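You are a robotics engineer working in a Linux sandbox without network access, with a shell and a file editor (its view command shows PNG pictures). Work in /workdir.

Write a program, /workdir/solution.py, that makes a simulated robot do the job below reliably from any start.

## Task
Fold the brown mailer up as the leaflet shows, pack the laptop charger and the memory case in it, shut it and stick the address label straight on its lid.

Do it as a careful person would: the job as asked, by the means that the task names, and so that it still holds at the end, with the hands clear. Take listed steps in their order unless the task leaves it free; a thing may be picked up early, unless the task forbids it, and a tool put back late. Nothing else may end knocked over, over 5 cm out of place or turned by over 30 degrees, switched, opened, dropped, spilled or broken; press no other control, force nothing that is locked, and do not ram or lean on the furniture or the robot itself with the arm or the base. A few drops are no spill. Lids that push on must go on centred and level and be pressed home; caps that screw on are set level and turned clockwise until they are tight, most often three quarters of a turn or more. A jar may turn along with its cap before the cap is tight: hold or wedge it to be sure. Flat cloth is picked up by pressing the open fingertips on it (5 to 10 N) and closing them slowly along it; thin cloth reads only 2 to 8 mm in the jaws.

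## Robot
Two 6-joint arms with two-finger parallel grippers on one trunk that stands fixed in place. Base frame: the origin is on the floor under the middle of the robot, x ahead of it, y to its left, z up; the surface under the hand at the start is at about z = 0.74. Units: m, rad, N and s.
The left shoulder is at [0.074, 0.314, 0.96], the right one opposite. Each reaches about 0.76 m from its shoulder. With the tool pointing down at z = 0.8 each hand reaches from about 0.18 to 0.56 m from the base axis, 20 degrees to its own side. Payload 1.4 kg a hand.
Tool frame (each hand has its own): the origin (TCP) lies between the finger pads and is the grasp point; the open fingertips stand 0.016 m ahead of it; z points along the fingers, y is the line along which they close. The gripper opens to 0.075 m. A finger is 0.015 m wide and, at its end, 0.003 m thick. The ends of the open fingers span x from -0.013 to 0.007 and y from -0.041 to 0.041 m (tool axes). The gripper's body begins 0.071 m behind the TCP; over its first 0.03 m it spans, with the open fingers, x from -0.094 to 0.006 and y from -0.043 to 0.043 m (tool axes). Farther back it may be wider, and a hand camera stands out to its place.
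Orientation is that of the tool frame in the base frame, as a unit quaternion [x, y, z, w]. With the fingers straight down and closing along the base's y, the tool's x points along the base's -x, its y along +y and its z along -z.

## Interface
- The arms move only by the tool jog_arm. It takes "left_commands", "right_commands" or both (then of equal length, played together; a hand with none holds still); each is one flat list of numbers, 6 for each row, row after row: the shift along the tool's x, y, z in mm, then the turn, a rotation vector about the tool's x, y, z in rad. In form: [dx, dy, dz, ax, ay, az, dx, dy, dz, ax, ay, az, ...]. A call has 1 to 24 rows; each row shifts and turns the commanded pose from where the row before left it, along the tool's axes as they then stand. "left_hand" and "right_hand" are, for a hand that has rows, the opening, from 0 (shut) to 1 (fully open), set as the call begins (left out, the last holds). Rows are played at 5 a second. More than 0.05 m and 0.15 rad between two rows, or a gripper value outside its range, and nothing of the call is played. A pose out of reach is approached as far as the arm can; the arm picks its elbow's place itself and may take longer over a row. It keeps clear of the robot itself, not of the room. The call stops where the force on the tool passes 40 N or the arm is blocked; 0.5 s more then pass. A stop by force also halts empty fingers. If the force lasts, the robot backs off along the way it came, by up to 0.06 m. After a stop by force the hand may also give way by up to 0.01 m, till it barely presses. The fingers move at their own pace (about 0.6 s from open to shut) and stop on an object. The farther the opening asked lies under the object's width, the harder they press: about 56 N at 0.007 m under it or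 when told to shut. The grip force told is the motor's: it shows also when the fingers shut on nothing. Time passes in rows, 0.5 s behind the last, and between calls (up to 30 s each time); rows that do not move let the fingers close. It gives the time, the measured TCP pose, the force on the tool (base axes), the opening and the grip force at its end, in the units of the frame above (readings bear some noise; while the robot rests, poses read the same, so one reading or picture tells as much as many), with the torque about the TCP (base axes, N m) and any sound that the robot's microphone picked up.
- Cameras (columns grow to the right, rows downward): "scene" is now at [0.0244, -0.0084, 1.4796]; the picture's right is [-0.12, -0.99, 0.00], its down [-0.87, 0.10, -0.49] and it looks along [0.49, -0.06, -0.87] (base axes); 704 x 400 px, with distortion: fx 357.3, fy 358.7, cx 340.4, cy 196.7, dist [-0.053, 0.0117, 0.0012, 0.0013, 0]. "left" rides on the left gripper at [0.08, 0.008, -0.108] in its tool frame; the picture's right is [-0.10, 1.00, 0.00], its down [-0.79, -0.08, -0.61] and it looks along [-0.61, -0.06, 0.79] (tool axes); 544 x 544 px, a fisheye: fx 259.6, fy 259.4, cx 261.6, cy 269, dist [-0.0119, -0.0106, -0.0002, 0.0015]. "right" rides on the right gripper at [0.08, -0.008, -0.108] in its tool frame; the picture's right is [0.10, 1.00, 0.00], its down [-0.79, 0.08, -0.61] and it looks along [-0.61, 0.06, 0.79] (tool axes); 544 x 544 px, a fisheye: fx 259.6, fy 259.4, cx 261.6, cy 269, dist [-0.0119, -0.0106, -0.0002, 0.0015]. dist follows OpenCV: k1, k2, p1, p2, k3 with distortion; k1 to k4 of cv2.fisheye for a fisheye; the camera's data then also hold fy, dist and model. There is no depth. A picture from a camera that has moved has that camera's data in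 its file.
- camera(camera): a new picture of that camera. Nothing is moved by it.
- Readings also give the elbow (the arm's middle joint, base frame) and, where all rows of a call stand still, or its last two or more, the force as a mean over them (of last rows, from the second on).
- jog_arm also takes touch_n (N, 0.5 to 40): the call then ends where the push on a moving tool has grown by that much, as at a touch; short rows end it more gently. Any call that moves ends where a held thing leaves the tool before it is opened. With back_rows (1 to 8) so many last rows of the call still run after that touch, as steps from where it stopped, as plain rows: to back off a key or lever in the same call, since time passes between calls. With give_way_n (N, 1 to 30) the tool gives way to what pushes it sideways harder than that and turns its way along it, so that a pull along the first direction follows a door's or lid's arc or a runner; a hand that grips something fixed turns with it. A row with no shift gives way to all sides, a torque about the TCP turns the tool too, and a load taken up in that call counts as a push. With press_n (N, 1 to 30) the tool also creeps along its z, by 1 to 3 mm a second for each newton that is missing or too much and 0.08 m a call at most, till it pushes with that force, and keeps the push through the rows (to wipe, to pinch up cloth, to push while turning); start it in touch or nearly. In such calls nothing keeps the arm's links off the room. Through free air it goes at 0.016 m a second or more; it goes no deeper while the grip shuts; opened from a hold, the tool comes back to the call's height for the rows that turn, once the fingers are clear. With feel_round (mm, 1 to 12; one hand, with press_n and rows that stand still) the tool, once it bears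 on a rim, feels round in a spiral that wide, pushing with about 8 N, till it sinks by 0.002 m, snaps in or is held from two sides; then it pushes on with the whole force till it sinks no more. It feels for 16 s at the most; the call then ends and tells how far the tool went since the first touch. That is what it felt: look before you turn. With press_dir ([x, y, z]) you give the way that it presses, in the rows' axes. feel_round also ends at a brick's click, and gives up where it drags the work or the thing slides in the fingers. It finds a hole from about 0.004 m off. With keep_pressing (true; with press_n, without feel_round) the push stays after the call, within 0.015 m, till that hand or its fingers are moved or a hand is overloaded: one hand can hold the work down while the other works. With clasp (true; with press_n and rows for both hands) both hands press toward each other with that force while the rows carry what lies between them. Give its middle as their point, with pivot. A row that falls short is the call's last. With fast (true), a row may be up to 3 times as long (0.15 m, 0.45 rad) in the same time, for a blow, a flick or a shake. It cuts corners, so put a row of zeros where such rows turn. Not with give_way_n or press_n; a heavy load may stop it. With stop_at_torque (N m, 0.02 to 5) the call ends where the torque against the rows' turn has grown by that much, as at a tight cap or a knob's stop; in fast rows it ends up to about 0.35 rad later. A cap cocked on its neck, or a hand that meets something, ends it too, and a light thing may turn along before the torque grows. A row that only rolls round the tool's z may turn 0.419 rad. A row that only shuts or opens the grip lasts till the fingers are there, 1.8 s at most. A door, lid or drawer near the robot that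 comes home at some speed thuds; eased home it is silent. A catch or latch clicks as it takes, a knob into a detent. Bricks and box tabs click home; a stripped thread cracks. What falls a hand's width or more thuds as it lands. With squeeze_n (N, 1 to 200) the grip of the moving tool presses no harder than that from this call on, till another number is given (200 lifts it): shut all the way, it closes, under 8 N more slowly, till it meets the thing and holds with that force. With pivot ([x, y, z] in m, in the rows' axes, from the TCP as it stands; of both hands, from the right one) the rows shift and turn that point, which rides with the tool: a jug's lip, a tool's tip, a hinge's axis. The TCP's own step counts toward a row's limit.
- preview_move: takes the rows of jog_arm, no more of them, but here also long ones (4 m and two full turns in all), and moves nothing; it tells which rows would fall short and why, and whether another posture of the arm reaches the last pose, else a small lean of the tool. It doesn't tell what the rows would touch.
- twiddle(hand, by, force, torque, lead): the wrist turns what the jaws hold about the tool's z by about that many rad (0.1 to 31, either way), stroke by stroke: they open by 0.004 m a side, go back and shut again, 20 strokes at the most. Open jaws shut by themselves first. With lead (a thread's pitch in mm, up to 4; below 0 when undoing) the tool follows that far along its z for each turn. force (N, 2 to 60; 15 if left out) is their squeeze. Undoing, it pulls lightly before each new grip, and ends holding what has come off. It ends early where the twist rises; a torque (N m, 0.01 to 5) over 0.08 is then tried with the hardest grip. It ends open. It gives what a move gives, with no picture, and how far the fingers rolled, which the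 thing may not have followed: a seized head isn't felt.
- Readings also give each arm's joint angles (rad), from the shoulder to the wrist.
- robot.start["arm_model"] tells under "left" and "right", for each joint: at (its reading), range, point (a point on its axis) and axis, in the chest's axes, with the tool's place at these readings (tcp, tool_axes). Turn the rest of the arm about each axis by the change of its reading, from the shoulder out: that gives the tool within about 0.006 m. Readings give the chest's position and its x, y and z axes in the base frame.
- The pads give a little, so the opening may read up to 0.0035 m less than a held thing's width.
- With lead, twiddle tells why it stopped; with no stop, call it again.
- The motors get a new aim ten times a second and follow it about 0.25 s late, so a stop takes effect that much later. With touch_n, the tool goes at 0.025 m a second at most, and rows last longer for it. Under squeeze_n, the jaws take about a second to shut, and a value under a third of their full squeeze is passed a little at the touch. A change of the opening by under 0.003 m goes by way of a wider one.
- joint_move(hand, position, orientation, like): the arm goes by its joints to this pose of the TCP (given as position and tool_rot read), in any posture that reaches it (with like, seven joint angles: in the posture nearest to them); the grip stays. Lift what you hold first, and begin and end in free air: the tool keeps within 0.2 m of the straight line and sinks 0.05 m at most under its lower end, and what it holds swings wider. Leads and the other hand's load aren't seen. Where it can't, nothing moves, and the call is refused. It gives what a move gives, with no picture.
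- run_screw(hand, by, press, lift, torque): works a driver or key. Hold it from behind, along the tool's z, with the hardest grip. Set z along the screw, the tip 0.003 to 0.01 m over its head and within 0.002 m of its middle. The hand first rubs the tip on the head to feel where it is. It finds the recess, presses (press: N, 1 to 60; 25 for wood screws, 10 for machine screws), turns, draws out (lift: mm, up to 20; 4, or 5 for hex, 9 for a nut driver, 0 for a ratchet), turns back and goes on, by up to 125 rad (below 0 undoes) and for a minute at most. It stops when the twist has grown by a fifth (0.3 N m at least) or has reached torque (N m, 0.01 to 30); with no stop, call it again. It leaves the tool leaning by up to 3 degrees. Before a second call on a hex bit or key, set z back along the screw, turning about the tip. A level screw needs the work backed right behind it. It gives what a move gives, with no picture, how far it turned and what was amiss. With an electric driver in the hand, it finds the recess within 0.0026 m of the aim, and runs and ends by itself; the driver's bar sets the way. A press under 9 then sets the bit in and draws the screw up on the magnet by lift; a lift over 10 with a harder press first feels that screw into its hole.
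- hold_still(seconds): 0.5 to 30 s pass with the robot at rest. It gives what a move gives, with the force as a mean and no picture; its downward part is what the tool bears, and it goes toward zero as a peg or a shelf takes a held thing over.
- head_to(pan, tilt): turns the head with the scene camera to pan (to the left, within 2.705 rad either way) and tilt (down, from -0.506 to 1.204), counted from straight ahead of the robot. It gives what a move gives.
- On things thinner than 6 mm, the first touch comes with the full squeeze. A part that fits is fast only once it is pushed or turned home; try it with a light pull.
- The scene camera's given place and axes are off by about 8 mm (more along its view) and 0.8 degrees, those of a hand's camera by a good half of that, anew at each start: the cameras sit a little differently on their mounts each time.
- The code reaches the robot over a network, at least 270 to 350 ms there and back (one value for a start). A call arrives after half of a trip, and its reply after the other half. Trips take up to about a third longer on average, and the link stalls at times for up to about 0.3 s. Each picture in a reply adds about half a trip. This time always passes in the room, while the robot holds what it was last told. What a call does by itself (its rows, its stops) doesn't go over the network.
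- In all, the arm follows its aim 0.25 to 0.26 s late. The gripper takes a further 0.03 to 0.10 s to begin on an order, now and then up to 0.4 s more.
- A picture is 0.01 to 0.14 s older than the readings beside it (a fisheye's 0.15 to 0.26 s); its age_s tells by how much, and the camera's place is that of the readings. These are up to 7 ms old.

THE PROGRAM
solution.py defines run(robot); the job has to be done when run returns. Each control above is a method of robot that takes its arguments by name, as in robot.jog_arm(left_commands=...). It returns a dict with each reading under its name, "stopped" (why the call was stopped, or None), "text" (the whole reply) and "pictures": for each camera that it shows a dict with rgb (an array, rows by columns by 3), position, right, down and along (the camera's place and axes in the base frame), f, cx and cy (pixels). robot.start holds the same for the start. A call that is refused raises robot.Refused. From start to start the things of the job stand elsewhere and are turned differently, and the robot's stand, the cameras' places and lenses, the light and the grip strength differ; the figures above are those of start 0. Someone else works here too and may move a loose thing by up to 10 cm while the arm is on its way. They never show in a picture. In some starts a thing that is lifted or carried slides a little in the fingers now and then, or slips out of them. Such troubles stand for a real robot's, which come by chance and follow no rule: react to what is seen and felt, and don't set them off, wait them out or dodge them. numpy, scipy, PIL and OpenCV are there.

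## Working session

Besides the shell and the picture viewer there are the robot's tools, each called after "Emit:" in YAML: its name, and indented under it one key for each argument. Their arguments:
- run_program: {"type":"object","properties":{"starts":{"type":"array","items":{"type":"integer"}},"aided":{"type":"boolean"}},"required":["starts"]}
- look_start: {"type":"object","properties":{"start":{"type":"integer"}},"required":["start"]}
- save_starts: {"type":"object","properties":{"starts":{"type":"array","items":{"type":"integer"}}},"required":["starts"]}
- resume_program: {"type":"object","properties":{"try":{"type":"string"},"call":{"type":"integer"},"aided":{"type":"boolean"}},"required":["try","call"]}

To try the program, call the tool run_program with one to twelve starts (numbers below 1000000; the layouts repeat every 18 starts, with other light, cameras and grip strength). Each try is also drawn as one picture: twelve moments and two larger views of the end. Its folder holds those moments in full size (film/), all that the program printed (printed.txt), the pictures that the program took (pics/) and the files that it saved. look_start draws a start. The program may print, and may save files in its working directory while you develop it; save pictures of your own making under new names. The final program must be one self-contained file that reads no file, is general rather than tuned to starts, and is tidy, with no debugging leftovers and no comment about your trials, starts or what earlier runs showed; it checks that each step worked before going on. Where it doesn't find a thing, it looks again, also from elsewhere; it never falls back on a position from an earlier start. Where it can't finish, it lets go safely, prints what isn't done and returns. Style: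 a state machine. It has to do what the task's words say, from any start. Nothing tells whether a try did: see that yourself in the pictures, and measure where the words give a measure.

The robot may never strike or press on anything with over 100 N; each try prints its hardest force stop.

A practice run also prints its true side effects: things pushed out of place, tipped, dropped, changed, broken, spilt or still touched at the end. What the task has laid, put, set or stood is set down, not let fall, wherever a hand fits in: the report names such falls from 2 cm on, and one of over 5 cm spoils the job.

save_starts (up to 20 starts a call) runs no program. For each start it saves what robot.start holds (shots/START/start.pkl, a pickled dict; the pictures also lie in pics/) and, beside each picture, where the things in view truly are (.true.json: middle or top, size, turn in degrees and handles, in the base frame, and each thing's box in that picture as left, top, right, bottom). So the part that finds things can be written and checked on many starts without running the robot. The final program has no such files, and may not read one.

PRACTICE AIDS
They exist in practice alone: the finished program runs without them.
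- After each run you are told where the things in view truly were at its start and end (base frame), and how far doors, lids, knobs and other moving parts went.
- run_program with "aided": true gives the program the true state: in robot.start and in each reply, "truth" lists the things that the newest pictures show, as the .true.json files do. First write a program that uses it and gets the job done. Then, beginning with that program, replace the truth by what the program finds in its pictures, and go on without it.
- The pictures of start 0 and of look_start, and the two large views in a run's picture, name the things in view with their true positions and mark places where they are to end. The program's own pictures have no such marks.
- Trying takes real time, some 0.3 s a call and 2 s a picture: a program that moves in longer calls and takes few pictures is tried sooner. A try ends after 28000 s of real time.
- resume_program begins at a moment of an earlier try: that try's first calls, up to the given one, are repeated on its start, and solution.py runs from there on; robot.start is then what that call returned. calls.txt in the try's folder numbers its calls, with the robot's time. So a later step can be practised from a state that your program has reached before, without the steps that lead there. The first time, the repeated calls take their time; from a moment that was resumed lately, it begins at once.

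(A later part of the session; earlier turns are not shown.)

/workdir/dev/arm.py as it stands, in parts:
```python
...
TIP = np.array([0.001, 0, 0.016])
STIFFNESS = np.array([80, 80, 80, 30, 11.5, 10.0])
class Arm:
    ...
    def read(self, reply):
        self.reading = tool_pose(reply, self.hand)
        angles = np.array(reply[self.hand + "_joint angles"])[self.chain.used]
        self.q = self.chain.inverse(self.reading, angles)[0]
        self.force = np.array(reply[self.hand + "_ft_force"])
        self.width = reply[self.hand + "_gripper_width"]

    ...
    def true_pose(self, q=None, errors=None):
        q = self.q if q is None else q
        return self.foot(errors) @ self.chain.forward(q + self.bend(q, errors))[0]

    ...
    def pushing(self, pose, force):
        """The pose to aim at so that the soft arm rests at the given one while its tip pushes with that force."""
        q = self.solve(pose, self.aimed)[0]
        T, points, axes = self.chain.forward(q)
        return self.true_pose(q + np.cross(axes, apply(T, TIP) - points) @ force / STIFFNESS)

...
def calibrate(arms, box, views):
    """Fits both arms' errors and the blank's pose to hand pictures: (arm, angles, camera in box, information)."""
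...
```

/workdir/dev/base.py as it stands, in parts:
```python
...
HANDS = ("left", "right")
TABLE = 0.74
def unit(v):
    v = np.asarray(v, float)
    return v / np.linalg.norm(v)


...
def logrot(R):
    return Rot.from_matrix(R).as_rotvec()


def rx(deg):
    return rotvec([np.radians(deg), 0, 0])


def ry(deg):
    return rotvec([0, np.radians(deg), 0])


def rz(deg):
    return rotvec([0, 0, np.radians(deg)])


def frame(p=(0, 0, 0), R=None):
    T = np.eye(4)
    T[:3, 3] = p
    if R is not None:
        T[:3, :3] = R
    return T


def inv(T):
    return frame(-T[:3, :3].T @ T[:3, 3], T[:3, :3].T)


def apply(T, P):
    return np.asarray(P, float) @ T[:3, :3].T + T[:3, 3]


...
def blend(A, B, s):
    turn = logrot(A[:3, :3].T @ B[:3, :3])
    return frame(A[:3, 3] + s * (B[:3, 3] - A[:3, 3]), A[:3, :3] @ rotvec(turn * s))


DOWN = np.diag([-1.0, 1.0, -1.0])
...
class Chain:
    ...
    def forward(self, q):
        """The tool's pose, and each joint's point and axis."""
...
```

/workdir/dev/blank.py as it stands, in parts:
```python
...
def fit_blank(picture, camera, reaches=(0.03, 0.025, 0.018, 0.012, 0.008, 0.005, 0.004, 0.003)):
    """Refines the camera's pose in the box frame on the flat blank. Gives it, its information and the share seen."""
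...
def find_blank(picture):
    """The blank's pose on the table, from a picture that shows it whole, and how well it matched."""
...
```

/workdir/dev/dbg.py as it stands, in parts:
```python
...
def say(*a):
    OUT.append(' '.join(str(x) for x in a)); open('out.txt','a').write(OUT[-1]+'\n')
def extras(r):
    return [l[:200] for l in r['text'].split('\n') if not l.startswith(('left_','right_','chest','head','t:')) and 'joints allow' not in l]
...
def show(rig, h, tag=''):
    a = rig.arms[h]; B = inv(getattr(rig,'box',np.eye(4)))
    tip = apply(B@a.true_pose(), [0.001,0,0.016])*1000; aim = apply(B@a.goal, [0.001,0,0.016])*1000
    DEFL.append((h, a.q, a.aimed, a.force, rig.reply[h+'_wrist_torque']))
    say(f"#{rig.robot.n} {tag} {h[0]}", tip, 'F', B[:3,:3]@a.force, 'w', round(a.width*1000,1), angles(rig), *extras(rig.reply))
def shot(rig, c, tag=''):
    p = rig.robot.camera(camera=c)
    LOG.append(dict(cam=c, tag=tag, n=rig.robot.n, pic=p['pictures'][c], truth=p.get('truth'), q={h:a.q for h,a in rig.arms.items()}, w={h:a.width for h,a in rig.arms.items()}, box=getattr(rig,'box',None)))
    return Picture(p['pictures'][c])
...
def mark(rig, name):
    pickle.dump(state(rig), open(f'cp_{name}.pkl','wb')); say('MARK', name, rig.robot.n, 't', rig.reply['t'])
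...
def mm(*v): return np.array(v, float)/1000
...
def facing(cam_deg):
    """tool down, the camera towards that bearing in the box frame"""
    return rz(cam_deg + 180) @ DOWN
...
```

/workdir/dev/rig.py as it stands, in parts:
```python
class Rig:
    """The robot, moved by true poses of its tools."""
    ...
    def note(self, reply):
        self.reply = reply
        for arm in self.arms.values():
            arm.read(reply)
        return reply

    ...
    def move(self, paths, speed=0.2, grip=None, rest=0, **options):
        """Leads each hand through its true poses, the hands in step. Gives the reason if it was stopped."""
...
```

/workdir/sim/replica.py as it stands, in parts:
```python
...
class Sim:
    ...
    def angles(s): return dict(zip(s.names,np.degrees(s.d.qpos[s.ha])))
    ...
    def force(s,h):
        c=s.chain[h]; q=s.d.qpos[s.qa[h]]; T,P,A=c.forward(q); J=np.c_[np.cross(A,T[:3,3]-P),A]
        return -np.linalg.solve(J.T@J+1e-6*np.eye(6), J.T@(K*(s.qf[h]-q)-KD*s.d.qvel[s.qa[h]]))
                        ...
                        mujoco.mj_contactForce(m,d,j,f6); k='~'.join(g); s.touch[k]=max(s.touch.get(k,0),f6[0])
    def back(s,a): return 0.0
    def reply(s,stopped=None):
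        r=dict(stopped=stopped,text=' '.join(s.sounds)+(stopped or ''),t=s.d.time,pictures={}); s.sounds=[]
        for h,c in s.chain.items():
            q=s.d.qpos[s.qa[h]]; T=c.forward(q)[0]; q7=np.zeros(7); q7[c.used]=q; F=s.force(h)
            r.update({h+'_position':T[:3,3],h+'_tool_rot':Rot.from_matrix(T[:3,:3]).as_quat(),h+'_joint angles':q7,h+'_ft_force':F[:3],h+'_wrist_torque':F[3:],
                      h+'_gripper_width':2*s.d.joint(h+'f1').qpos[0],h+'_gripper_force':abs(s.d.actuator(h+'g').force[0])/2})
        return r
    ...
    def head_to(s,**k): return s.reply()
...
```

```bash
cd /workdir; cat dev/base.py dev/arm.py dev/rig.py
```

```text
import numpy as np
import cv2
from scipy.optimize import least_squares
from scipy.spatial.transform import Rotation as Rot

HANDS = ("left", "right")
TABLE = 0.74


def unit(v):
    v = np.asarray(v, float)
    return v / np.linalg.norm(v)


def rotvec(v):
    return cv2.Rodrigues(np.asarray(v, float))[0]


def logrot(R):
    return Rot.from_matrix(R).as_rotvec()


def rx(deg):
    return rotvec([np.radians(deg), 0, 0])


def ry(deg):
    return rotvec([0, np.radians(deg), 0])


def rz(deg):
    return rotvec([0, 0, np.radians(deg)])


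def frame(p=(0, 0, 0), R=None):
    T = np.eye(4)
    T[:3, 3] = p
    if R is not None:
        T[:3, :3] = R
    return T


def inv(T):
    return frame(-T[:3, :3].T @ T[:3, 3], T[:3, :3].T)


def apply(T, P):
    return np.asarray(P, float) @ T[:3, :3].T + T[:3, 3]


def twist(x):
    return frame(x[:3], rotvec(x[3:6]))


def hinge(point, axis, angle):
    R = rotvec(np.asarray(axis, float) * angle)
    return frame(point - R @ point, R)


def blend(A, B, s):
    turn = logrot(A[:3, :3].T @ B[:3, :3])
    return frame(A[:3, 3] + s * (B[:3, 3] - A[:3, 3]), A[:3, :3] @ rotvec(turn * s))


DOWN = np.diag([-1.0, 1.0, -1.0])


def tool_pose(reply, hand):
    return frame(reply[hand + "_position"], Rot.from_quat(reply[hand + "_tool_rot"]).as_matrix())


class Picture:
    """A picture with its lens model and the camera's pose as the robot gives it."""

    def __init__(self, data):
        self.rgb = np.asarray(data["rgb"])
        self.fisheye = data.get("model") == "fisheye"
        self.f = np.array([data["f"], data.get("fy", data["f"])], float)
        self.c = np.array([data["cx"], data["cy"]], float)
        self.dist = np.asarray(data.get("dist", np.zeros(5)), float)
        axes = np.array([data["right"], data["down"], data["along"]], float).T
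        self.pose = frame(data["position"], Rot.from_matrix(axes).as_matrix())

    def pixels(self, P):
        """Pixels of points given in the camera's frame."""
        x, y, z = P[..., 0], P[..., 1], P[..., 2]
        k = self.dist
        if self.fisheye:
            r = np.hypot(x, y) + 1e-12
            t = np.arctan2(r, z)
            t2 = np.minimum(t * t, 2.0)
            s = t * (1 + t2 * (k[0] + t2 * (k[1] + t2 * (k[2] + t2 * k[3])))) / r
            return np.stack([x * s, y * s], -1) * self.f + self.c
        z = np.maximum(z, 1e-3)
        x, y = x / z, y / z
        r2 = np.minimum(x * x + y * y, 3.0)
        s = 1 + r2 * (k[0] + r2 * (k[1] + r2 * k[4]))
        u = x * s + 2 * k[2] * x * y + k[3] * (r2 + 2 * x * x)
        v = y * s + k[2] * (r2 + 2 * y * y) + 2 * k[3] * x * y
        return np.stack([u, v], -1) * self.f + self.c

    def project(self, P, pose=None):
        return self.pixels(apply(inv(self.pose if pose is None else pose), P))

    def rays(self, uv):
        """Unit rays, in the camera's frame, through the pixels."""
        uv = np.asarray(uv, float).reshape(-1, 1, 2)
        K = np.array([[self.f[0], 0, self.c[0]], [0, self.f[1], self.c[1]], [0, 0, 1]])
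        if self.fisheye:
            xy = cv2.fisheye.undistortPoints(uv, K, self.dist[:4])
        else:
            xy = cv2.undistortPoints(uv, K, self.dist)
        d = np.c_[xy.reshape(-1, 2), np.ones(len(uv))]
        return d / np.linalg.norm(d, axis=1, keepdims=True)

    def on_level(self, uv, z, pose=None):
        pose = self.pose if pose is None else pose
        d = self.rays(uv) @ pose[:3, :3].T
        return pose[:3, 3] + d * ((z - pose[2, 3]) / d[:, 2])[:, None]

    def inside(self, uv, margin=4):
        h, w = self.rgb.shape[:2]
        ok = (uv[..., 0] > margin) & (uv[..., 0] < w - margin) & (uv[..., 1] > margin) & (uv[..., 1] < h - margin)
        if self.fisheye:
            ok &= np.linalg.norm(uv - self.c, axis=-1) < 272 - margin
        return ok

    def top_view(self, plane, xs, ys, pose=None):
        """The picture redrawn on a plane: rows follow ys, columns xs. Also gives where it is valid."""
        X, Y = np.meshgrid(xs, ys)
        uv = self.project(apply(plane, np.stack([X, Y, 0 * X], -1)), pose).astype(np.float32)
        return cv2.remap(self.rgb, uv[..., 0], uv[..., 1], cv2.INTER_LINEAR), self.inside(uv)


class Chain:
    """Kinematics of one arm, from the robot's own arm model."""

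    def __init__(self, start, hand):
        model = start["arm_model"][hand]
        chest = frame(start["chest position"], np.array(start["chest axes"], float).T)
        self.used = [i for i, a in enumerate(model["axis"]) if np.any(a)]
        self.at = np.array(model["at"])[self.used]
        self.range = np.array(model["range"])[self.used]
        self.points = apply(chest, np.array(model["point"])[self.used])
        self.axes = np.array([chest[:3, :3] @ unit(model["axis"][i]) for i in self.used])
        self.tool = chest @ frame(model["tcp"], Rot.from_matrix(np.array(model["tool_axes"]).T).as_matrix())

    def forward(self, q):
        """The tool's pose, and each joint's point and axis."""
        T = np.eye(4)
        points, axes = [], []
        for p, a, d in zip(self.points, self.axes, q - self.at):
            points.append(apply(T, p))
            axes.append(T[:3, :3] @ a)
            T = T @ hinge(p, a, d)
        return T @ self.tool, np.array(points), np.array(axes)

    def inverse(self, goal, q):
        """Joint angles near q for the pose, and how far (m) the pose is missed."""
        q = np.array(q, float)
        for _ in range(60):
            T, points, axes = self.forward(q)
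            e = np.r_[goal[:3, 3] - T[:3, 3], 0.2 * logrot(goal[:3, :3] @ T[:3, :3].T)]
            if e @ e < 1e-10:
                break
            J = np.c_[np.cross(axes, T[:3, 3] - points), 0.2 * axes].T
            dq = np.linalg.solve(J.T @ J + 1e-5 * np.eye(6), J.T @ e)
            q = np.clip(q + dq / max(1, np.abs(dq).max() / 0.3), self.range[:, 0], self.range[:, 1])
        return q, float(np.linalg.norm(e))


# ---------------------------------------------------------------- the arms
TIP = np.array([0.001, 0, 0.016])
STIFFNESS = np.array([80, 80, 80, 30, 11.5, 10.0])


class Arm:
    """One arm: the pose last commanded, and a model of how the true pose differs from the one read."""

    def __init__(self, start, hand):
        self.hand = hand
        self.side = 1 if hand == "left" else -1
        self.chain = Chain(start, hand)
        self.errors = np.zeros(22)      # joint offsets (6), compliances (4), the camera's seat (6), the arm's foot (6)
        self.seat = None
        self.read(start)
        self.command = self.reading
        self.aimed = self.q

    def read(self, reply):
        self.reading = tool_pose(reply, self.hand)
        angles = np.array(reply[self.hand + "_joint angles"])[self.chain.used]
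        self.q = self.chain.inverse(self.reading, angles)[0]
        self.force = np.array(reply[self.hand + "_ft_force"])
        self.width = reply[self.hand + "_gripper_width"]

    def loads(self, q):
        """Torque of the arm's own weight about each joint."""
        T, points, axes = self.chain.forward(q)
        masses = [(1, 1.5, (points[1] + points[2]) / 2), (2, 1.0, (points[2] + points[3]) / 2),
                  (3, 0.5, points[4]), (5, 1.0, apply(T, [-0.044, 0, -0.11]))]
        torque = np.zeros(6)
        for last, mass, at in masses:
            arm = at - points[:last + 1]
            torque[:last + 1] += 9.81 * mass * (axes[:last + 1, 1] * arm[:, 0] - axes[:last + 1, 0] * arm[:, 1])
        return torque

    def bend(self, q, errors=None):
        errors = self.errors if errors is None else errors
        return errors[:6] + np.r_[0, errors[6:10], 0] * self.loads(q)

    def foot(self, errors=None):
        errors = self.errors if errors is None else errors
        return frame(self.chain.points[0]) @ twist(errors[16:]) @ frame(-self.chain.points[0])

    def true_pose(self, q=None, errors=None):
        q = self.q if q is None else q
        return self.foot(errors) @ self.chain.forward(q + self.bend(q, errors))[0]

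    def camera_pose(self, q=None, errors=None):
        errors = self.errors if errors is None else errors
        return self.true_pose(q, errors) @ self.seat @ twist(errors[10:16])

    def solve(self, goal, q):
        """Motor angles that truly put the tool at the goal, and how far it is missed."""
        true, miss = self.chain.inverse(inv(self.foot()) @ goal, q + self.bend(q))
        q = true - self.bend(q)
        q = true - self.bend(q)
        low, high = self.chain.range.T
        return q, miss + 0.2 * max(0, (low + 0.02 - q).max(), (q - high + 0.02).max())

    def pushing(self, pose, force):
        """The pose to aim at so that the soft arm rests at the given one while its tip pushes with that force."""
        q = self.solve(pose, self.aimed)[0]
        T, points, axes = self.chain.forward(q)
        return self.true_pose(q + np.cross(axes, apply(T, TIP) - points) @ force / STIFFNESS)

    @property
    def goal(self):
        """The true pose that the present command stands for."""
        return self.true_pose(self.aimed)


ERROR_MEAN = np.r_[[0] * 6, 0.0008, 0, 0.007, 0.003, [0] * 12]
ERROR_SPREAD = np.r_[[0.012] * 3, [0.05] * 3, 0.001, 0.001, 0.003, 0.003, [0.003] * 3, [0.006] * 3,
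                     [0.008] * 3, [0.015] * 3]


def calibrate(arms, box, views):
    """Fits both arms' errors and the blank's pose to hand pictures: (arm, angles, camera in box, information)."""
    weights = [np.linalg.cholesky(np.linalg.inv(4 * np.linalg.inv(H) + np.diag([4e-4] * 3 + [2e-3] * 3) ** 2)).T
               for *_, H in views]
    mean = np.r_[0, 0, 0, ERROR_MEAN, ERROR_MEAN]
    spread = np.r_[0.015, 0.015, 0.03, ERROR_SPREAD, ERROR_SPREAD]

    def unpack(x):
        return box @ twist([x[0], x[1], 0, 0, 0, x[2]]), dict(zip(HANDS, (x[3:25], x[25:])))

    def residual(x):
        moved, errors = unpack(x)
        gaps = [inv(moved @ seen) @ arm.camera_pose(q, errors[arm.hand]) for arm, q, seen, _ in views]
        return np.concatenate([w @ np.r_[g[:3, 3], logrot(g[:3, :3])] for w, g in zip(weights, gaps)]
                              + [(x - mean) / spread])

    x = least_squares(residual, mean, x_scale=spread, max_nfev=8).x
    x = least_squares(residual, x, x_scale=spread, loss="soft_l1", f_scale=2.0, max_nfev=6).x
    fitted, errors = unpack(x)
    for h in HANDS:
        arms[h].errors = errors[h]
    return fitted, np.abs(residual(x)[:6 * len(views)]).reshape(-1, 6).max(1)


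class Rig:
    """The robot, moved by true poses of its tools."""

    def __init__(self, robot):
        self.robot = robot
        self.arms = {h: Arm(robot.start, h) for h in HANDS}
        for h, arm in self.arms.items():
            arm.seat = inv(arm.reading) @ Picture(robot.start["pictures"][h]).pose
        self.reply = robot.start

    def note(self, reply):
        self.reply = reply
        for arm in self.arms.values():
            arm.read(reply)
        return reply

    def wait(self, seconds=0.5):
        return self.note(self.robot.hold_still(seconds=seconds))

    def picture(self, camera):
        return Picture(self.robot.camera(camera=camera)["pictures"][camera])

    def move(self, paths, speed=0.2, grip=None, rest=0, **options):
        """Leads each hand through its true poses, the hands in step. Gives the reason if it was stopped."""
        paths = {h: [self.arms[h].goal] + list(p) for h, p in paths.items()}
        legs = max(len(p) for p in paths.values()) - 1
        paths = {h: p + p[-1:] * (legs + 1 - len(p)) for h, p in paths.items()}
        angles = {h: [self.arms[h].aimed] for h in paths}
        step, turn = min(speed / 5, 0.042), min(0.06 + speed * 0.6, 0.13)
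        for k in range(legs):
            gaps = [inv(p[k]) @ p[k + 1] for p in paths.values()]
            n = max(max(np.linalg.norm(g[:3, 3]) / step, np.linalg.norm(logrot(g[:3, :3])) / turn) for g in gaps)
            n = max(1, int(np.ceil(n - 1e-3)))
            for h, p in paths.items():
                for i in range(1, n + 1):
                    q, miss = self.arms[h].solve(blend(p[k], p[k + 1], i / n), angles[h][-1])
                    if miss > 0.003:
                        raise Trouble(f"the {h} hand cannot reach {np.round(p[k + 1][:3, 3], 3)}")
                    angles[h].append(q)
        for q in angles.values():
            q += q[-1:] * rest
        total = len(next(iter(angles.values()))) - 1
        size = int(np.ceil(total / np.ceil(total / 24)))
        for first in range(0, total, size):
            stopped = self.play({h: q[first + 1:first + size + 1] for h, q in angles.items()}, grip or {}, options)
            if stopped:
                return stopped
        return None

    def play(self, angles, grip, options):
        """One call of jog_arm, which also keeps track of where the commands now lie."""
        call, poses = dict(options), {}
        for h, qs in angles.items():
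            arm = self.arms[h]
            poses[h] = [arm.command] + [arm.chain.forward(q)[0] for q in qs]
            steps = [inv(a) @ b for a, b in zip(poses[h], poses[h][1:])]
            call[h + "_commands"] = [float(v) for d in steps for v in np.r_[d[:3, 3] * 1000, logrot(d[:3, :3])]]
            if h in grip:
                call[h + "_hand"] = float(np.clip(grip[h] / 0.075, 0, 1))
        reply = self.note(self.robot.jog_arm(**call))
        stopped = reply["stopped"]
        for h, qs in angles.items():
            arm = self.arms[h]
            short = f"{h} hand out of reach" in reply["text"]
            if stopped or short or "press_n" in options:
                arm.command, arm.aimed = arm.reading, arm.q
                stopped = stopped or ("out of reach" if short else None)
            else:
                arm.command, arm.aimed = poses[h][-1], qs[-1]
        return stopped


class Trouble(Exception):
    """A step did not work."""
```

```bash
cd /workdir; cat dev/blank.py dev/dbg.py dev/exp4.py
```

```text
# ---------------------------------------------------------------- the mailer
# Box frame: origin on the table under the middle of the base, x to the right, y to the lid.
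CARD = 0.0028
RIM = [(0, 302), (66, 302), (78, 297), (83, 285), (83, 245), (87.3, 244), (87.3, 237), (142, 221), (142, 178),
       (132, 162), (120, 146), (108, 134), (97, 128), (90, 126), (95, 123), (128, 121), (153, 107), (153, 66),
       (161, 63), (161, 59), (230, 56.6), (230, -56.6), (161, -59), (161, -63), (153, -66), (153, -107),
       (128, -121), (95, -124.5), (11, -124.5), (8, -116), (0, -113.5)]
OUTLINE = np.array(RIM + [(-x, y) for x, y in RIM[-2:0:-1]]) / 1000
CREASES = [((-90, 61.5), (90, 61.5)), ((-90, -61.5), (90, -61.5)), ((-85, 124.3), (85, 124.3)),
           ((-80, 244), (80, 244))]
SLOTS = []
for _s in (-1, 1):
    CREASES += [((_s * 95, 68), (_s * 95, 120)), ((_s * 95, -68), (_s * 95, -120)),
                ((_s * 87.3, 132), (_s * 87.3, 232)), ((_s * 164.7, -55), (_s * 164.7, 55))]
    SLOTS += [((_s * 91.7, 22), (_s * 91.7, 43)), ((_s * 91.7, -43), (_s * 91.7, -22))]
EDGE, CREASE, SLOT = range(3)


def dots(a, b, step):
    """Points along a line in the plane, and the line's left-hand normal."""
    a, b = np.asarray(a, float), np.asarray(b, float)
    n = int(np.linalg.norm(b - a) / step)
    t = (np.arange(n)[:, None] + 0.5) / max(n, 1)
    d = unit(b - a)
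    return a + t * (b - a), np.tile([-d[1], d[0]], (n, 1))


def blank_marks():
    """Points, normals and kinds of all that marks the flat blank."""
    lines = [(a, b, EDGE) for a, b in zip(OUTLINE, np.roll(OUTLINE, -1, 0))]
    lines += [(np.array(a) / 1000, np.array(b) / 1000, kind)
              for group, kind in ((CREASES, CREASE), (SLOTS, SLOT)) for a, b in group]
    P, N, K = [], [], []
    for a, b, kind in lines:
        p, n = dots(a, b, 0.006)
        P += list(p)
        N += list(n)
        K += [kind] * len(p)
    return np.c_[P, np.full(len(P), CARD)], np.c_[N, np.zeros(len(N))], np.array(K)


def sample(image, uv):
    uv = uv.astype(np.float32)
    return cv2.remap(image, uv[..., 0], uv[..., 1], cv2.INTER_LINEAR)


def channels(rgb):
    """Brownness and brightness (both logarithmic), and where the picture is too dark to be card or table."""
    smooth = cv2.GaussianBlur(rgb.astype(np.float32), (0, 0), 0.8) + 4
    logs = np.log(smooth)
    dark = (smooth[..., 0] < 0.45 * np.percentile(smooth[..., 0], 85)).astype(np.uint8)
    dark = cv2.dilate(cv2.morphologyEx(dark, cv2.MORPH_OPEN, np.ones((5, 5))), np.ones((7, 7)))
    return logs[..., 0] - 0.5 * (logs[..., 1] + logs[..., 2]), logs.mean(2), dark.astype(np.float32)


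def peak(score):
    """Place (between samples) and height of each row's maximum; nothing where it lies at the row's end."""
    j = score.argmax(1)
    inner = (j > 0) & (j < score.shape[1] - 1)
    j = np.clip(j, 1, score.shape[1] - 2)
    a, b, c = (score[np.arange(len(j)), j + k] for k in (-1, 0, 1))
    return j + np.clip(0.5 * (a - c) / np.minimum(a - 2 * b + c, -1e-9), -1, 1), b * inner


def robust_fit(residual, n, prior, floor, rounds=6):
    """Gauss-Newton with Cauchy weights. Gives the parameters, their information matrix and the residuals."""
    x = np.zeros(n)
    for _ in range(rounds):
        r = residual(x)
        J = np.array([(residual(x + 1e-5 * e) - r) / 1e-5 for e in np.eye(n)]).T
        sigma = max(floor, 1.3 * np.median(np.abs(r)))
        w = 1 / (sigma ** 2 + r ** 2)
        H = J.T @ (J * w[:, None])
        x = x - np.linalg.solve(H + np.diag(prior), J.T @ (w * r) + prior * x)
    return x, H, residual(x)


def fit_blank(picture, camera, reaches=(0.03, 0.025, 0.018, 0.012, 0.008, 0.005, 0.004, 0.003)):
    """Refines the camera's pose in the box frame on the flat blank. Gives it, its information and the share seen."""
    P0, N, K = blank_marks()
    brown, bright, dark = channels(picture.rgb)
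    for reach in reaches:
        P = P0.copy()
        P[(K == EDGE) & (((camera[:3, 3] - P) * N).sum(1) > 0), 2] = 0.0005
        s = np.arange(-reach - 0.003, reach + 0.0031, 0.0005)
        uv = picture.project(P[:, None] + s[:, None] * N[:, None], camera)
        clear = picture.inside(uv, 6) & (sample(dark, uv) < 0.01)
        c, b = sample(brown, uv), sample(bright, uv)
        scores = [c[:, 3:-9] - c[:, 9:-3], (b[:, :-12] + b[:, 12:]) / 2 - b[:, 6:-6],
                  (c[:, :-12] + c[:, 12:]) / 2 - c[:, 6:-6]]
        score = np.choose(K[:, None], scores) * (clear[:, :-12] & clear[:, 12:])
        at, height = peak(cv2.GaussianBlur(score, (5, 1), 1))
        shown = clear[:, len(s) // 2]
        use = (height > 0.02) & shown & ((K == EDGE) | (reach < 0.01))
        if use.sum() < 30:
            return camera, np.zeros((6, 6)), 0.0
        A, n = P[use], N[use]
        seen = picture.project(A + (s[6] + 0.0005 * at[use, None]) * n, camera)
        t = picture.project(A + 1e-3 * np.cross(n, [0, 0, 1]), camera) - picture.project(A, camera)
        across = np.c_[-t[:, 1], t[:, 0]] / np.linalg.norm(t, axis=1)[:, None]
        x, H, r = robust_fit(lambda x: ((picture.project(A, camera @ twist(x)) - seen) * across).sum(1),
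                             6, np.array([3e4] * 3 + [3e2] * 3), 0.5, 4)
        camera = camera @ twist(x)
    return camera, H, float((np.abs(r) < 1.0).sum() / max(shown.sum(), 150))


def find_blank(picture):
    """The blank's pose on the table, from a picture that shows it whole, and how well it matched."""
    step = 0.004
    xs, ys = np.arange(0.0, 0.8, step), np.arange(-0.5, 0.5, step)
    view, valid = picture.top_view(frame([0, 0, TABLE]), xs, ys)
    brown, _, dark = channels(view)
    valid = valid & (dark == 0)
    brown = cv2.GaussianBlur(brown, (0, 0), 1.0)
    grad = [np.clip(cv2.Sobel(brown, cv2.CV_32F, *d) * valid, -0.25, 0.25).astype(np.float32)
            for d in ((1, 0), (0, 1))]
    best = (-np.inf, None)
    for yaw in range(-180, 180, 3):
        shape = np.zeros((181, 181), np.uint8)
        cv2.fillPoly(shape, [np.round((OUTLINE @ rz(yaw)[:2, :2].T / step + 90) * 16).astype(np.int32)], 255, shift=4)
        shape = cv2.GaussianBlur(shape.astype(np.float32) / 255, (0, 0), 1.0)
        score = sum(cv2.filter2D(g, -1, cv2.Sobel(shape, cv2.CV_32F, *d), borderType=cv2.BORDER_CONSTANT)
                    for g, d in zip(grad, ((1, 0), (0, 1))))
        row, col = np.unravel_index(score.argmax(), score.shape)
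        if score[row, col] > best[0]:
            best = (score[row, col], frame([xs[col], ys[row], TABLE], rz(yaw)))
    return best[1], best[0]


import pickle, time, os, sys, traceback
np.set_printoptions(precision=1, suppress=True, linewidth=200)
LOG = []; DEFL = []
class Counted:
    def __init__(s, robot, n=0): s._r = robot; s.n = n; s.start = robot.start; s.Refused = robot.Refused; s.truth = robot.start.get('truth')
    def __getattr__(s, k):
        f = getattr(s._r, k)
        def g(**a):
            s.n += 1
            r = f(**a)
            s.truth = r.get('truth', s.truth)
            return r
        return g
OUT = []
def say(*a):
    OUT.append(' '.join(str(x) for x in a)); open('out.txt','a').write(OUT[-1]+'\n')
def extras(r):
    return [l[:200] for l in r['text'].split('\n') if not l.startswith(('left_','right_','chest','head','t:')) and 'joints allow' not in l]
SHORT = {'front wall':'F','back wall':'B','lid':'L','tuck flap':'T'}
for _a in ('left','right'):
    for _n,_k in (('front ear','fe'),('back ear','be'),('outer wall','o'),('wall top','t'),('inner wall','i'),('lid wing','w')): SHORT[_a+' '+_n] = _a[0]+_k
def angles(rig, thr=1.5):
    T = rig.robot.truth or []
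    s = ' '.join(sorted(f"{SHORT[t['name'][13:]]}={t['now']:.0f}" for t in T if t['name'][13:] in SHORT and 'now' in t and abs(t['now'])>thr))
    for t in T:
        if t['name']=='brown mailer': s += f" |{t['centre'][0]*1000:.0f},{t['centre'][1]*1000:.0f},{t['centre'][2]*1000:.0f},{t['yaw']:.0f},{t['tilt']}"
    return s
def show(rig, h, tag=''):
    a = rig.arms[h]; B = inv(getattr(rig,'box',np.eye(4)))
    tip = apply(B@a.true_pose(), [0.001,0,0.016])*1000; aim = apply(B@a.goal, [0.001,0,0.016])*1000
    DEFL.append((h, a.q, a.aimed, a.force, rig.reply[h+'_wrist_torque']))
    say(f"#{rig.robot.n} {tag} {h[0]}", tip, 'F', B[:3,:3]@a.force, 'w', round(a.width*1000,1), angles(rig), *extras(rig.reply))
def shot(rig, c, tag=''):
    p = rig.robot.camera(camera=c)
    LOG.append(dict(cam=c, tag=tag, n=rig.robot.n, pic=p['pictures'][c], truth=p.get('truth'), q={h:a.q for h,a in rig.arms.items()}, w={h:a.width for h,a in rig.arms.items()}, box=getattr(rig,'box',None)))
    return Picture(p['pictures'][c])
def state(rig):
    d = {k:v for k,v in rig.__dict__.items() if k not in ('robot','arms')}
    d['reply'] = {k:v for k,v in rig.reply.items() if k!='pictures'}
    return dict(rig=d, arms={h:{k:v for k,v in a.__dict__.items() if k!='chain'} for h,a in rig.arms.items()}, chains={h:a.chain.__dict__ for h,a in rig.arms.items()}, n=rig.robot.n)
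def mark(rig, name):
    pickle.dump(state(rig), open(f'cp_{name}.pkl','wb')); say('MARK', name, rig.robot.n, 't', rig.reply['t'])
def restore(robot, path, cls=None):
    d = pickle.load(open(path,'rb')); d = d.get('state', d)
    rig = (cls or Rig).__new__(cls or Rig); rig.__dict__.update(d['rig']); rig.robot = Counted(robot, d['n']); rig.arms = {}
    for h in HANDS:
        a = Arm.__new__(Arm); a.__dict__.update(d['arms'][h]); a.chain = Chain.__new__(Chain); a.chain.__dict__.update(d['chains'][h]); rig.arms[h] = a
    return rig
def run(robot):
    rig = restore(robot, RESUME) if RESUME else Rig(Counted(robot))
    try: go(rig)
    except Exception: say(traceback.format_exc()[-900:])
    finally: pickle.dump(dict(log=LOG, defl=DEFL, state=state(rig)), open('log.pkl','wb'))
def mm(*v): return np.array(v, float)/1000
def hand(rig, p, R, y=0.0):
    """fingertip at p (mm, box frame); R: tool axes in the box frame"""
    return rig.box @ frame(np.array(p, float)/1000 - R @ (TIP + [0, y/1000, 0]), R)
def facing(cam_deg):
    """tool down, the camera towards that bearing in the box frame"""
    return rz(cam_deg + 180) @ DOWN
def lean(bearing, deg):
    """the wrist leans towards that bearing"""
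    return rz(bearing) @ ry(deg) @ rz(-bearing)
def startup(rig):
    robot = rig.robot
    park = {h: frame([0.3, a.side*0.40, 0.98], DOWN) for h, a in rig.arms.items()}
    rig.move({h: [park[h]] for h in HANDS})
    rig.note(robot.head_to(pan=0, tilt=1.0))
    p = shot(rig, 'scene')
    box, _ = find_blank(p)
    views = []
    for h, a in rig.arms.items():
        s = a.side; c = box[:3,3]
        for p, yaw, pitch, roll in [((0.03,0.05,0.87),0,0,0), ((0.0,0.0,0.81),45,0,0), ((0.04,-0.03,0.81),0,-20,0), ((0.06,0.02,0.82),-90,-20,0), ((0.08,0.0,0.82),-120,0,0), ((0.0,0.12,0.81),-30,20,0), ((0.0,0.12,0.81),-30,0,-25)]:
            T = frame([c[0]+p[0], c[1]+s*p[1], p[2]], rz(s*yaw) @ ry(pitch) @ rx(-s*roll) @ DOWN)
            try: rig.move({h: [T]}, rest=1)
            except Trouble as e: say(e); continue
            pic = shot(rig, h, 'cal')
            T, H, q = fit_blank(pic, inv(box) @ pic.pose)
            if q > 0.45: views.append((a, a.q, T, H))
        rig.move({h: [frame([0.33, s*0.25, 0.92], DOWN)]}, grip={h: 0})
    rig.box, r = calibrate(rig.arms, box, views)
    say('cal', rig.box[:3,3]*1000, r)
    mark(rig, 'cal')
def push(rig, h, p, R, F=(0,0,0), y=0.0):
    return rig.arms[h].pushing(hand(rig, p, R, y), rig.box[:3,:3] @ np.array(F, float))
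def relocate(rig, h):
    pic = shot(rig, h, 'loc'); cam = rig.arms[h].camera_pose()
    T, H, q = fit_blank(pic, inv(rig.box) @ cam)
    B = cam @ inv(T)
    new = frame([B[0,3], B[1,3], rig.box[2,3]], rz(np.degrees(np.arctan2(B[1,0], B[0,0]))))
    say('relocate', round(q,2), (inv(rig.box) @ new)[:3,3]*1000, round(np.degrees(logrot((inv(rig.box) @ new)[:3,:3]))[2],2), 'z', round((B[2,3]-rig.box[2,3])*1000,1))
    rig.box = new
RESUME = '/workdir/runs/016_start16/log.pkl'
def go(rig):
    L, R = 'left', 'right'
    RR = lean(0, 32) @ facing(-90); RL = lean(180, 20) @ facing(180)
    X = -55; Y = 0
    rig.move({L: [hand(rig, (X,-105,90), RL)], R: [hand(rig, (37,0,20), RR), hand(rig, (40,30,20), RR)]}, grip={L:0.0})
    rig.move({R: [hand(rig, (40,30,3), RR), push(rig, R, (40,30,3), RR, (0,0,-25))], L:[hand(rig, (X,-105,50), RL)]}, speed=0.1); show(rig, R, 'hold')
    def face(deg, r=52, f=0):
        a = np.radians(deg); d = np.array([0,-np.cos(a),np.sin(a)]); n = np.array([0,np.sin(a),np.cos(a)])
        return push(rig, L, np.array([X,-61.5,1.4]) + r*d - 4*n, RL, f*n, Y)
    for top, dwell in ((128,0), (128,20), (150,0), (165,0), (180,0), (180,15)):
        rig.move({L: [face(d, f=np.clip((d-60)/12,0,6)) for d in np.linspace(60, top, 8)]}, speed=0.1, rest=2)
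        if dwell: rig.wait(dwell)
        show(rig, L, f'top{top} {dwell}')
        rig.move({L: [face(d) for d in np.linspace(top-10, 55, 8)]}, speed=0.12); show(rig, L, f'   back')
    rig.wait(30); show(rig, L, 'later')
    shot(rig, 'scene')
```

View /workdir/start0/pics/000_scene.png

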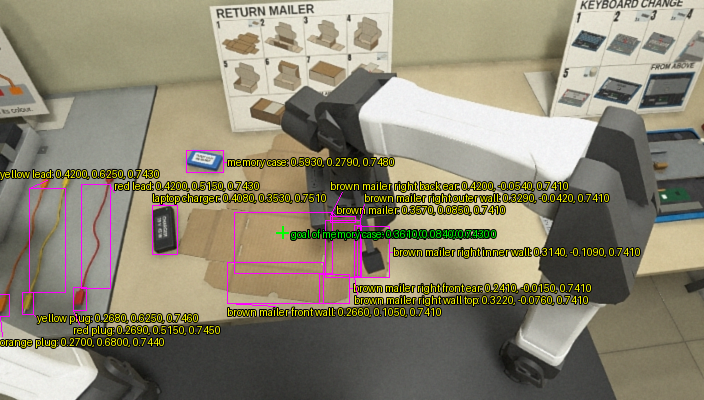

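```bash
cd /workdir; cat > tmp/lay2.py <<'E'
import json,glob,numpy as np
for s in range(18):
    T={}
    for f in glob.glob(f'shots/{s}/**/*.true.json',recursive=True):
        for t in json.load(open(f))['things']: T.setdefault(t['name'],t)
    o=f'{s:2d}'
    for n in ('brown mailer','laptop charger','memory case','address label','label feeder'):
        t=T.get(n)
        o+= f" | {n.split()[1][:4]} "+(f"{t['centre'][0]*1000:4.0f},{t['centre'][1]*1000:4.0f},{t.get('yaw',0):4.0f}" if t else '      -       ')
    print(o)
    if s==16: print([ (n,t.get('centre'),t.get('size')) for n,t in T.items() if 'mailer ' not in n and 'lead' not in n and 'plug' not in n][:14])
E
python3 tmp/lay2.py; cat tmp/lay.py | head -30
```

```text
 0 | mail  357,  85,-102 | char  408, 353,-169 | case  593, 279,-109 | labe  578,-356, -89 | feed       -       
 1 | mail  348, -62, -86 | char  444, 371,-114 | case  437, 191, -78 | labe  531,-383, -54 | feed       -       
 2 | mail  370,  94, -96 | char  578, 259,  10 | case  338, 434, 150 | labe  473,-351,-107 | feed       -       
 3 | mail  324, -10, -95 | char  433, 318, 170 | case  579, 231,-113 | labe  456,-393,-114 | feed       -       
 4 | mail  290, -79, -70 | char  298, 228, 104 | case  454, 220, -92 | labe  382,-420,-112 | feed       -       
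 5 | mail  313,  56,-111 | char  483, 305, 129 | case  296, 442, 133 | labe  527,-374, -65 | feed       -       
 6 | mail  330,  11, -59 | char  321, 405, -98 | case  512, 415,  -2 | labe  458,-285,-122 | feed       -       
 7 | mail  314,-120,-119 | char  405, 260, 109 | case  301, 260,  20 | labe  322,-479,-105 | feed       -       
 8 | mail  374, -97,-117 | char  419, 242, -92 | case  614,  98,-122 | labe  533,-454, -59 | feed       -       
 9 | mail  329, -32, -98 | char  198, 213, -81 | case  336, 338,  -9 | labe  417,-379,-112 | feed       -       
10 | mail  312,  46, -92 | char  317, 352,  79 | case  615, 363,-148 | labe  524,-251, -73 | feed       -       
11 | mail  386, -82, -67 | char  465, 315,  36 | case  604, 167,  61 | labe  528,-433,-108 | feed       -       
12 | mail  325,-125, -83 | char  367, 224,  43 | case  615, 172, 120 | labe  413,-418, -85 | feed       -       
13 | mail  391,  50, -77 | char  370, 407, 101 | case  533, 315, -70 | labe  536,-323, -64 | feed       -       
14 | mail  348, -74, -61 | char  400, 309,  65 | case  547, 222, -37 | labe  453,-389,-107 | feed       -       
15 | mail  346, -87,-104 | char  339, 267,-154 | case  300, 357, 176 | labe  425,-426, -72 | feed       -       
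16 | mail  334, -23, -93 | char  292, 352, -82 | case  493, 331, -21 | labe  476,-287, -76 | feed  501,-281, -76
[('brown mailer', [0.334, -0.023, 0.741], [0.196, 0.123, 0.003]), ('laptop charger', [0.292, 0.352, 0.751], [0.105, 0.044, 0.022]), ('memory case', [0.493, 0.331, 0.748], [0.082, 0.042, 0.016]), ('address label', [0.476, -0.287, 0.815], [0.076, 0.114, 0.0]), ('new keyboard', [0.41, -0.565, 0.751], [0.31, 0.116, 0.021]), ('retaining cap', [0.431, -0.696, 0.767], [0.012, 0.012, 0.011]), ('label feeder', [0.501, -0.281, 0.777], [0.12, 0.118, 0.075]), ('steel bracket', [0.475, -0.707, 0.765], [0.04, 0.12, 0.011])]
17 | mail  356, -60,-108 | char  618, 205, -58 | case  370, 271,-109 | labe  496,-390, -64 | feed       -       
import sys,json,pickle,numpy as np,cv2
sys.path.insert(0,'/workdir'); import solution as S
ims=[]
for i in range(18):
    T={}
    for c in ['scene','left','right']:
        for x in json.load(open(f'/workdir/shots/{i}/pics/000_{c}.true.json'))['things']: T[x['name']]=x
    st=pickle.load(open(f'/workdir/shots/{i}/start.pkl','rb')); p=S.Picture(st['pictures']['scene'])
    k=0.0036
    xs=np.arange(0.8,0.12,-k); ys=np.arange(0.56,-0.6,-k)
    v,ok=p.top_view(S.frame([0,0,0.74]),xs,ys); im=np.ascontiguousarray(v.transpose(1,0,2)[...,::-1])
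    px=lambda P: np.round(np.c_[(0.56-P[:,1])/k,(0.8-P[:,0])/k]*8).astype(np.int32)
    def poly(c,yaw,P,col): cv2.polylines(im,[px(np.array(c[:2])+P@S.rz(yaw)[:2,:2].T)],True,col,1,cv2.LINE_AA,3)
    sq=np.array([(-1,-1),(1,-1),(1,1),(-1,1)])/2
    poly(T['brown mailer']['centre'],T['brown mailer']['yaw'],S.OUTLINE,(255,255,255))
    poly((0.37,0.0),-90,S.OUTLINE,(0,0,255))
    for n,col in (('label feeder',(0,255,255)),('address label',(255,0,255)),('laptop charger',(0,255,0)),('memory case',(255,128,0))):
        if n in T: poly(T[n]['centre'],T[n]['yaw'],sq*T[n]['size'][:2],col)
    cv2.putText(im,str(i),(3,16),0,0.6,(0,0,255),2); ims.append(im)
ims+= [ims[0]*0]*2
cv2.imwrite('/workdir/tmp/a.png',np.vstack([np.hstack(ims[j:j+5]) for j in range(0,20,5)]))
```

```bash
cd /workdir; python3 - <<'E'
import re
s=open('dev/rig.py').read()
s=s.replace('''    def picture(self, camera):''','''    def at(self, hand, tip, axes, finger=0.0, push=None):
        """The pose with the fingertip at that place (mm, box frame), pushing with that force.

        Everything is given as for the right hand, and mirrored for the left. finger: the tip's offset along the tool's y.
        """
        flip = np.array([-self.arms[hand].side, 1, 1])
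        place = (np.asarray(tip, float) - axes @ (1000 * TIP + [0, finger, 0])) / 1000
        pose = self.box @ frame(flip * place, flip[:, None] * axes * flip[[1, 0, 2]])
        return pose if push is None else self.arms[hand].pushing(pose, self.box[:3, :3] @ (flip * push))

    def tip(self, hand, finger=0.0):
        """Where the fingertip is, in the terms of at()."""
        arm = self.arms[hand]
        return 1000 * apply(inv(self.box) @ arm.true_pose(), TIP - [0, arm.side * finger / 1000, 0]) * [-arm.side, 1, 1]

    def picture(self, camera):''')
s=s.replace("step, turn = min(speed / 5, 0.042), min(0.06 + speed * 0.6, 0.13)","step, turn = min(speed / 5, 0.036), min(0.05 + speed * 0.4, 0.11)")
s=s.replace('''            poses[h] = [arm.command] + [arm.chain.forward(q)[0] for q in qs]
''','''            poses[h] = [arm.command] + [arm.chain.forward(q)[0] for q in arm.leading(qs)]
''')
s=s.replace("arm.command, arm.aimed = arm.reading, arm.q\n","arm.rest()\n")
s=s.replace("arm.command, arm.aimed = poses[h][-1], qs[-1]","arm.command = poses[h][-1]")
s=s.replace('''class Trouble''','''def facing(camera, out=0.0, back=0.0):
    """Tool axes in the box frame: fingers down, the camera towards that bearing, the wrist leaning out and back."""
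    return ry(out) @ rx(back) @ rz(camera + 180) @ DOWN


class Trouble''')
open('dev/rig.py','w').write(s)
s=open('dev/arm.py').read()
s=s.replace("STIFFNESS = np.array([80, 80, 80, 30, 11.5, 10.0])","STIFFNESS = np.array([80, 80, 80, 30, 11.5, 10.0])\nFRICTION = np.array([0.45, 0.75, 0.7, 0.22, 0.085, 0.06])")
s=s.replace('''        self.command = self.reading
        self.aimed = self.q

''','''        self.rest()

    def rest(self):
        """The command lies where the arm is."""
        self.command, self.aimed, self.lead = self.reading, self.q, np.zeros(6)

    def leading(self, angles):
        """Commands that run ahead of these angles by as much as friction holds the joints back."""
        commands = []
        for q in angles:
            self.lead = np.clip(self.lead + 6 * (q - self.aimed), -FRICTION / STIFFNESS, FRICTION / STIFFNESS)
            self.aimed = q
            commands.append(q + self.lead)
        return commands

''')
open('dev/arm.py','w').write(s)
s=open('dev/dbg.py').read()
i=s.index('def mm(*v)'); s=s[:i]
s=s.replace('''def show(rig, h, tag=''):
    a = rig.arms[h]; B = inv(getattr(rig,'box',np.eye(4)))
    tip = apply(B@a.true_pose(), [0.001,0,0.016])*1000; aim = apply(B@a.goal, [0.001,0,0.016])*1000
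    DEFL.append((h, a.q, a.aimed, a.force, rig.reply[h+'_wrist_torque']))
    say(f"#{rig.robot.n} {tag} {h[0]}", tip, 'F', B[:3,:3]@a.force, 'w', round(a.width*1000,1), angles(rig), *extras(rig.reply))
''','''def show(rig, tag='', *hands, pic=False):
    o = f"#{rig.robot.n} {tag}"
    for h in hands:
        a = rig.arms[h]; F = (rig.box[:3,:3].T@a.force)*[-a.side,1,1]
        o += f" {h[0]}({','.join(f'{x:.0f}' for x in rig.tip(h))})F({','.join(f'{x:.0f}' for x in F)})w{a.width*1000:.0f}"
    say(o, angles(rig), *extras(rig.reply))
_play = Rig.play
def _logged(self, angles, grip, options):
    q0 = {h: self.arms[h].q for h in angles}
    r = _play(self, angles, grip, options)
    for h in angles: a = self.arms[h]; DEFL.append(dict(h=h, n=getattr(self.robot,'n',0), q0=q0[h], path=np.array(angles[h]), lead=a.lead, q=a.q, F=a.force, M=self.reply[h+'_wrist_torque']))
    return r
Rig.play = _logged
''')
s=s.replace('''s += f" |{t['centre'][0]*1000:.0f},{t['centre'][1]*1000:.0f},{t['centre'][2]*1000:.0f},{t['yaw']:.0f},{t['tilt']}"''','''s += f" |{t['centre'][0]*1000:.0f},{t['centre'][1]*1000:.0f},{t['yaw']:.0f}" + (f" tilt{t['tilt']}" if t['tilt']>1 else '')''')
open('dev/dbg.py','w').write(s)
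s=open('sim/replica.py').read()
s=s.replace("def back(s,a): return 0.0","def back(s,a): return np.where(s.rest>0.1,np.maximum(0,a+0.6-0.59*(a+0.244)),0)")
open('sim/replica.py','w').write(s)
E
cat > dev/place.py <<'E'


# ---------------------------------------------------------------- getting ready
def level(pose):
    """The pose laid flat on the table."""
    return frame([pose[0, 3], pose[1, 3], TABLE], rz(np.degrees(np.arctan2(pose[1, 0], pose[0, 0]))))


def park(rig):
    rig.move({h: [frame([0.28, arm.side * 0.42, 1.0], DOWN)] for h, arm in rig.arms.items()})


def see_blank(rig):
    picture = rig.picture("scene")
    box = find_blank(picture)[0]
    camera, _, share = fit_blank(picture, inv(box) @ picture.pose)
    return box, share


def drag(rig, goal):
    """Slides the flat blank to the goal with a fingertip on each side wall."""
    start, axes, spot = rig.box, facing(-90, 10, 0), np.array([135, 10, 0])

    def poses(box, z, push=None):
        rig.box = box
        return {h: rig.at(h, spot + [0, 0, z], axes, push=push) for h in HANDS}

    def pulling(s, pull):
        here, ahead = poses(blend(start, goal, s), 3), poses(blend(start, goal, s + 0.01), 3)
        return {h: rig.arms[h].pushing(here[h], pull * unit(ahead[h][:3, 3] - here[h][:3, 3]) + [0, 0, -10]) for h in HANDS}

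    def go(steps, **options):
        rig.move({h: [step[h] for step in steps] for h in HANDS}, **options)

    go([poses(start, 120), poses(start, 25)], grip=dict.fromkeys(HANDS, 0))
    go([poses(start, -5), poses(start, 3, (0, 0, -10))], speed=0.1)
    show(rig, 'down', *HANDS)
    go([pulling(s, 4.5) for s in np.linspace(0, 1, 5)], speed=0.08, rest=1)
    show(rig, 'dragged', *HANDS)
    here = {h: arm.true_pose() for h, arm in rig.arms.items()}
    go([here, {h: frame([0, 0, 0.03]) @ here[h] for h in HANDS}, poses(goal, 120)], speed=0.15)
    show(rig, 'off', *HANDS)


def calibrate_hands(rig):
    views = []
    centre = rig.box[:3, 3]
    for h, arm in rig.arms.items():
        s = arm.side
        for p, yaw, pitch, roll in [((0.02, 0.08, 0.87), 0, 0, 0), ((-0.02, 0.02, 0.81), 45, 0, 0),
                                    ((0.02, 0.0, 0.81), 0, -20, 0), ((0.04, 0.04, 0.82), -90, -20, 0),
                                    ((0.06, 0.03, 0.82), -120, 0, 0), ((-0.02, 0.12, 0.81), -30, 20, 0),
                                    ((-0.02, 0.12, 0.81), -30, 0, -25)]:
            pose = frame([centre[0] + p[0], centre[1] + s * p[1], p[2]], rz(s * yaw) @ ry(pitch) @ rx(-s * roll) @ DOWN)
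            try:
                rig.move({h: [pose]}, rest=1)
            except Trouble as e:
                say(e)
                continue
            picture = shot(rig, h, 'cal')
            camera, information, share = fit_blank(picture, inv(rig.box) @ picture.pose)
            if share > 0.45:
                views.append((arm, arm.q, camera, information))
        rig.move({h: [frame([0.33, s * 0.28, 0.92], DOWN)]}, grip={h: 0})
    rig.box, misfit = calibrate(rig.arms, rig.box, views)
    say('cal', rig.box[:3, 3] * 1000, misfit)
E
cat > build.sh <<'E'
cd /workdir/dev; cat base.py blank.py arm.py rig.py place.py $(ls fold.py see.py pack.py lid.py label.py 2>/dev/null) dbg.py "$@" > ../solution.py; python3 -m py_compile ../solution.py
E
cat > dev/exp5.py <<'E'
RESUME = None
def go(rig):
    park(rig); rig.note(rig.robot.head_to(pan=0, tilt=1.0))
    t = {x['name']: x for x in rig.robot.start['truth']}['brown mailer']
    goal = frame([0.36, 0.04 if t['centre'][1] > -0.05 else -0.08, TABLE], rz(-90))
    for k in range(3):
        shot(rig, 'scene', 'flat')
        rig.box, share = see_blank(rig); D = inv(goal) @ rig.box; show(rig, f'seen {share:.2f} {D[:2,3]*1000} {np.degrees(logrot(D[:3,:3]))[2]:.1f}')
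        if np.abs(D[:2,3]).max() < 0.012 and abs(logrot(D[:3,:3])[2]) < 0.06: break
        drag(rig, goal); park(rig)
    calibrate_hands(rig); show(rig); mark(rig, 'cal')
E
./build.sh exp5.py
```

```text
(no output)
```

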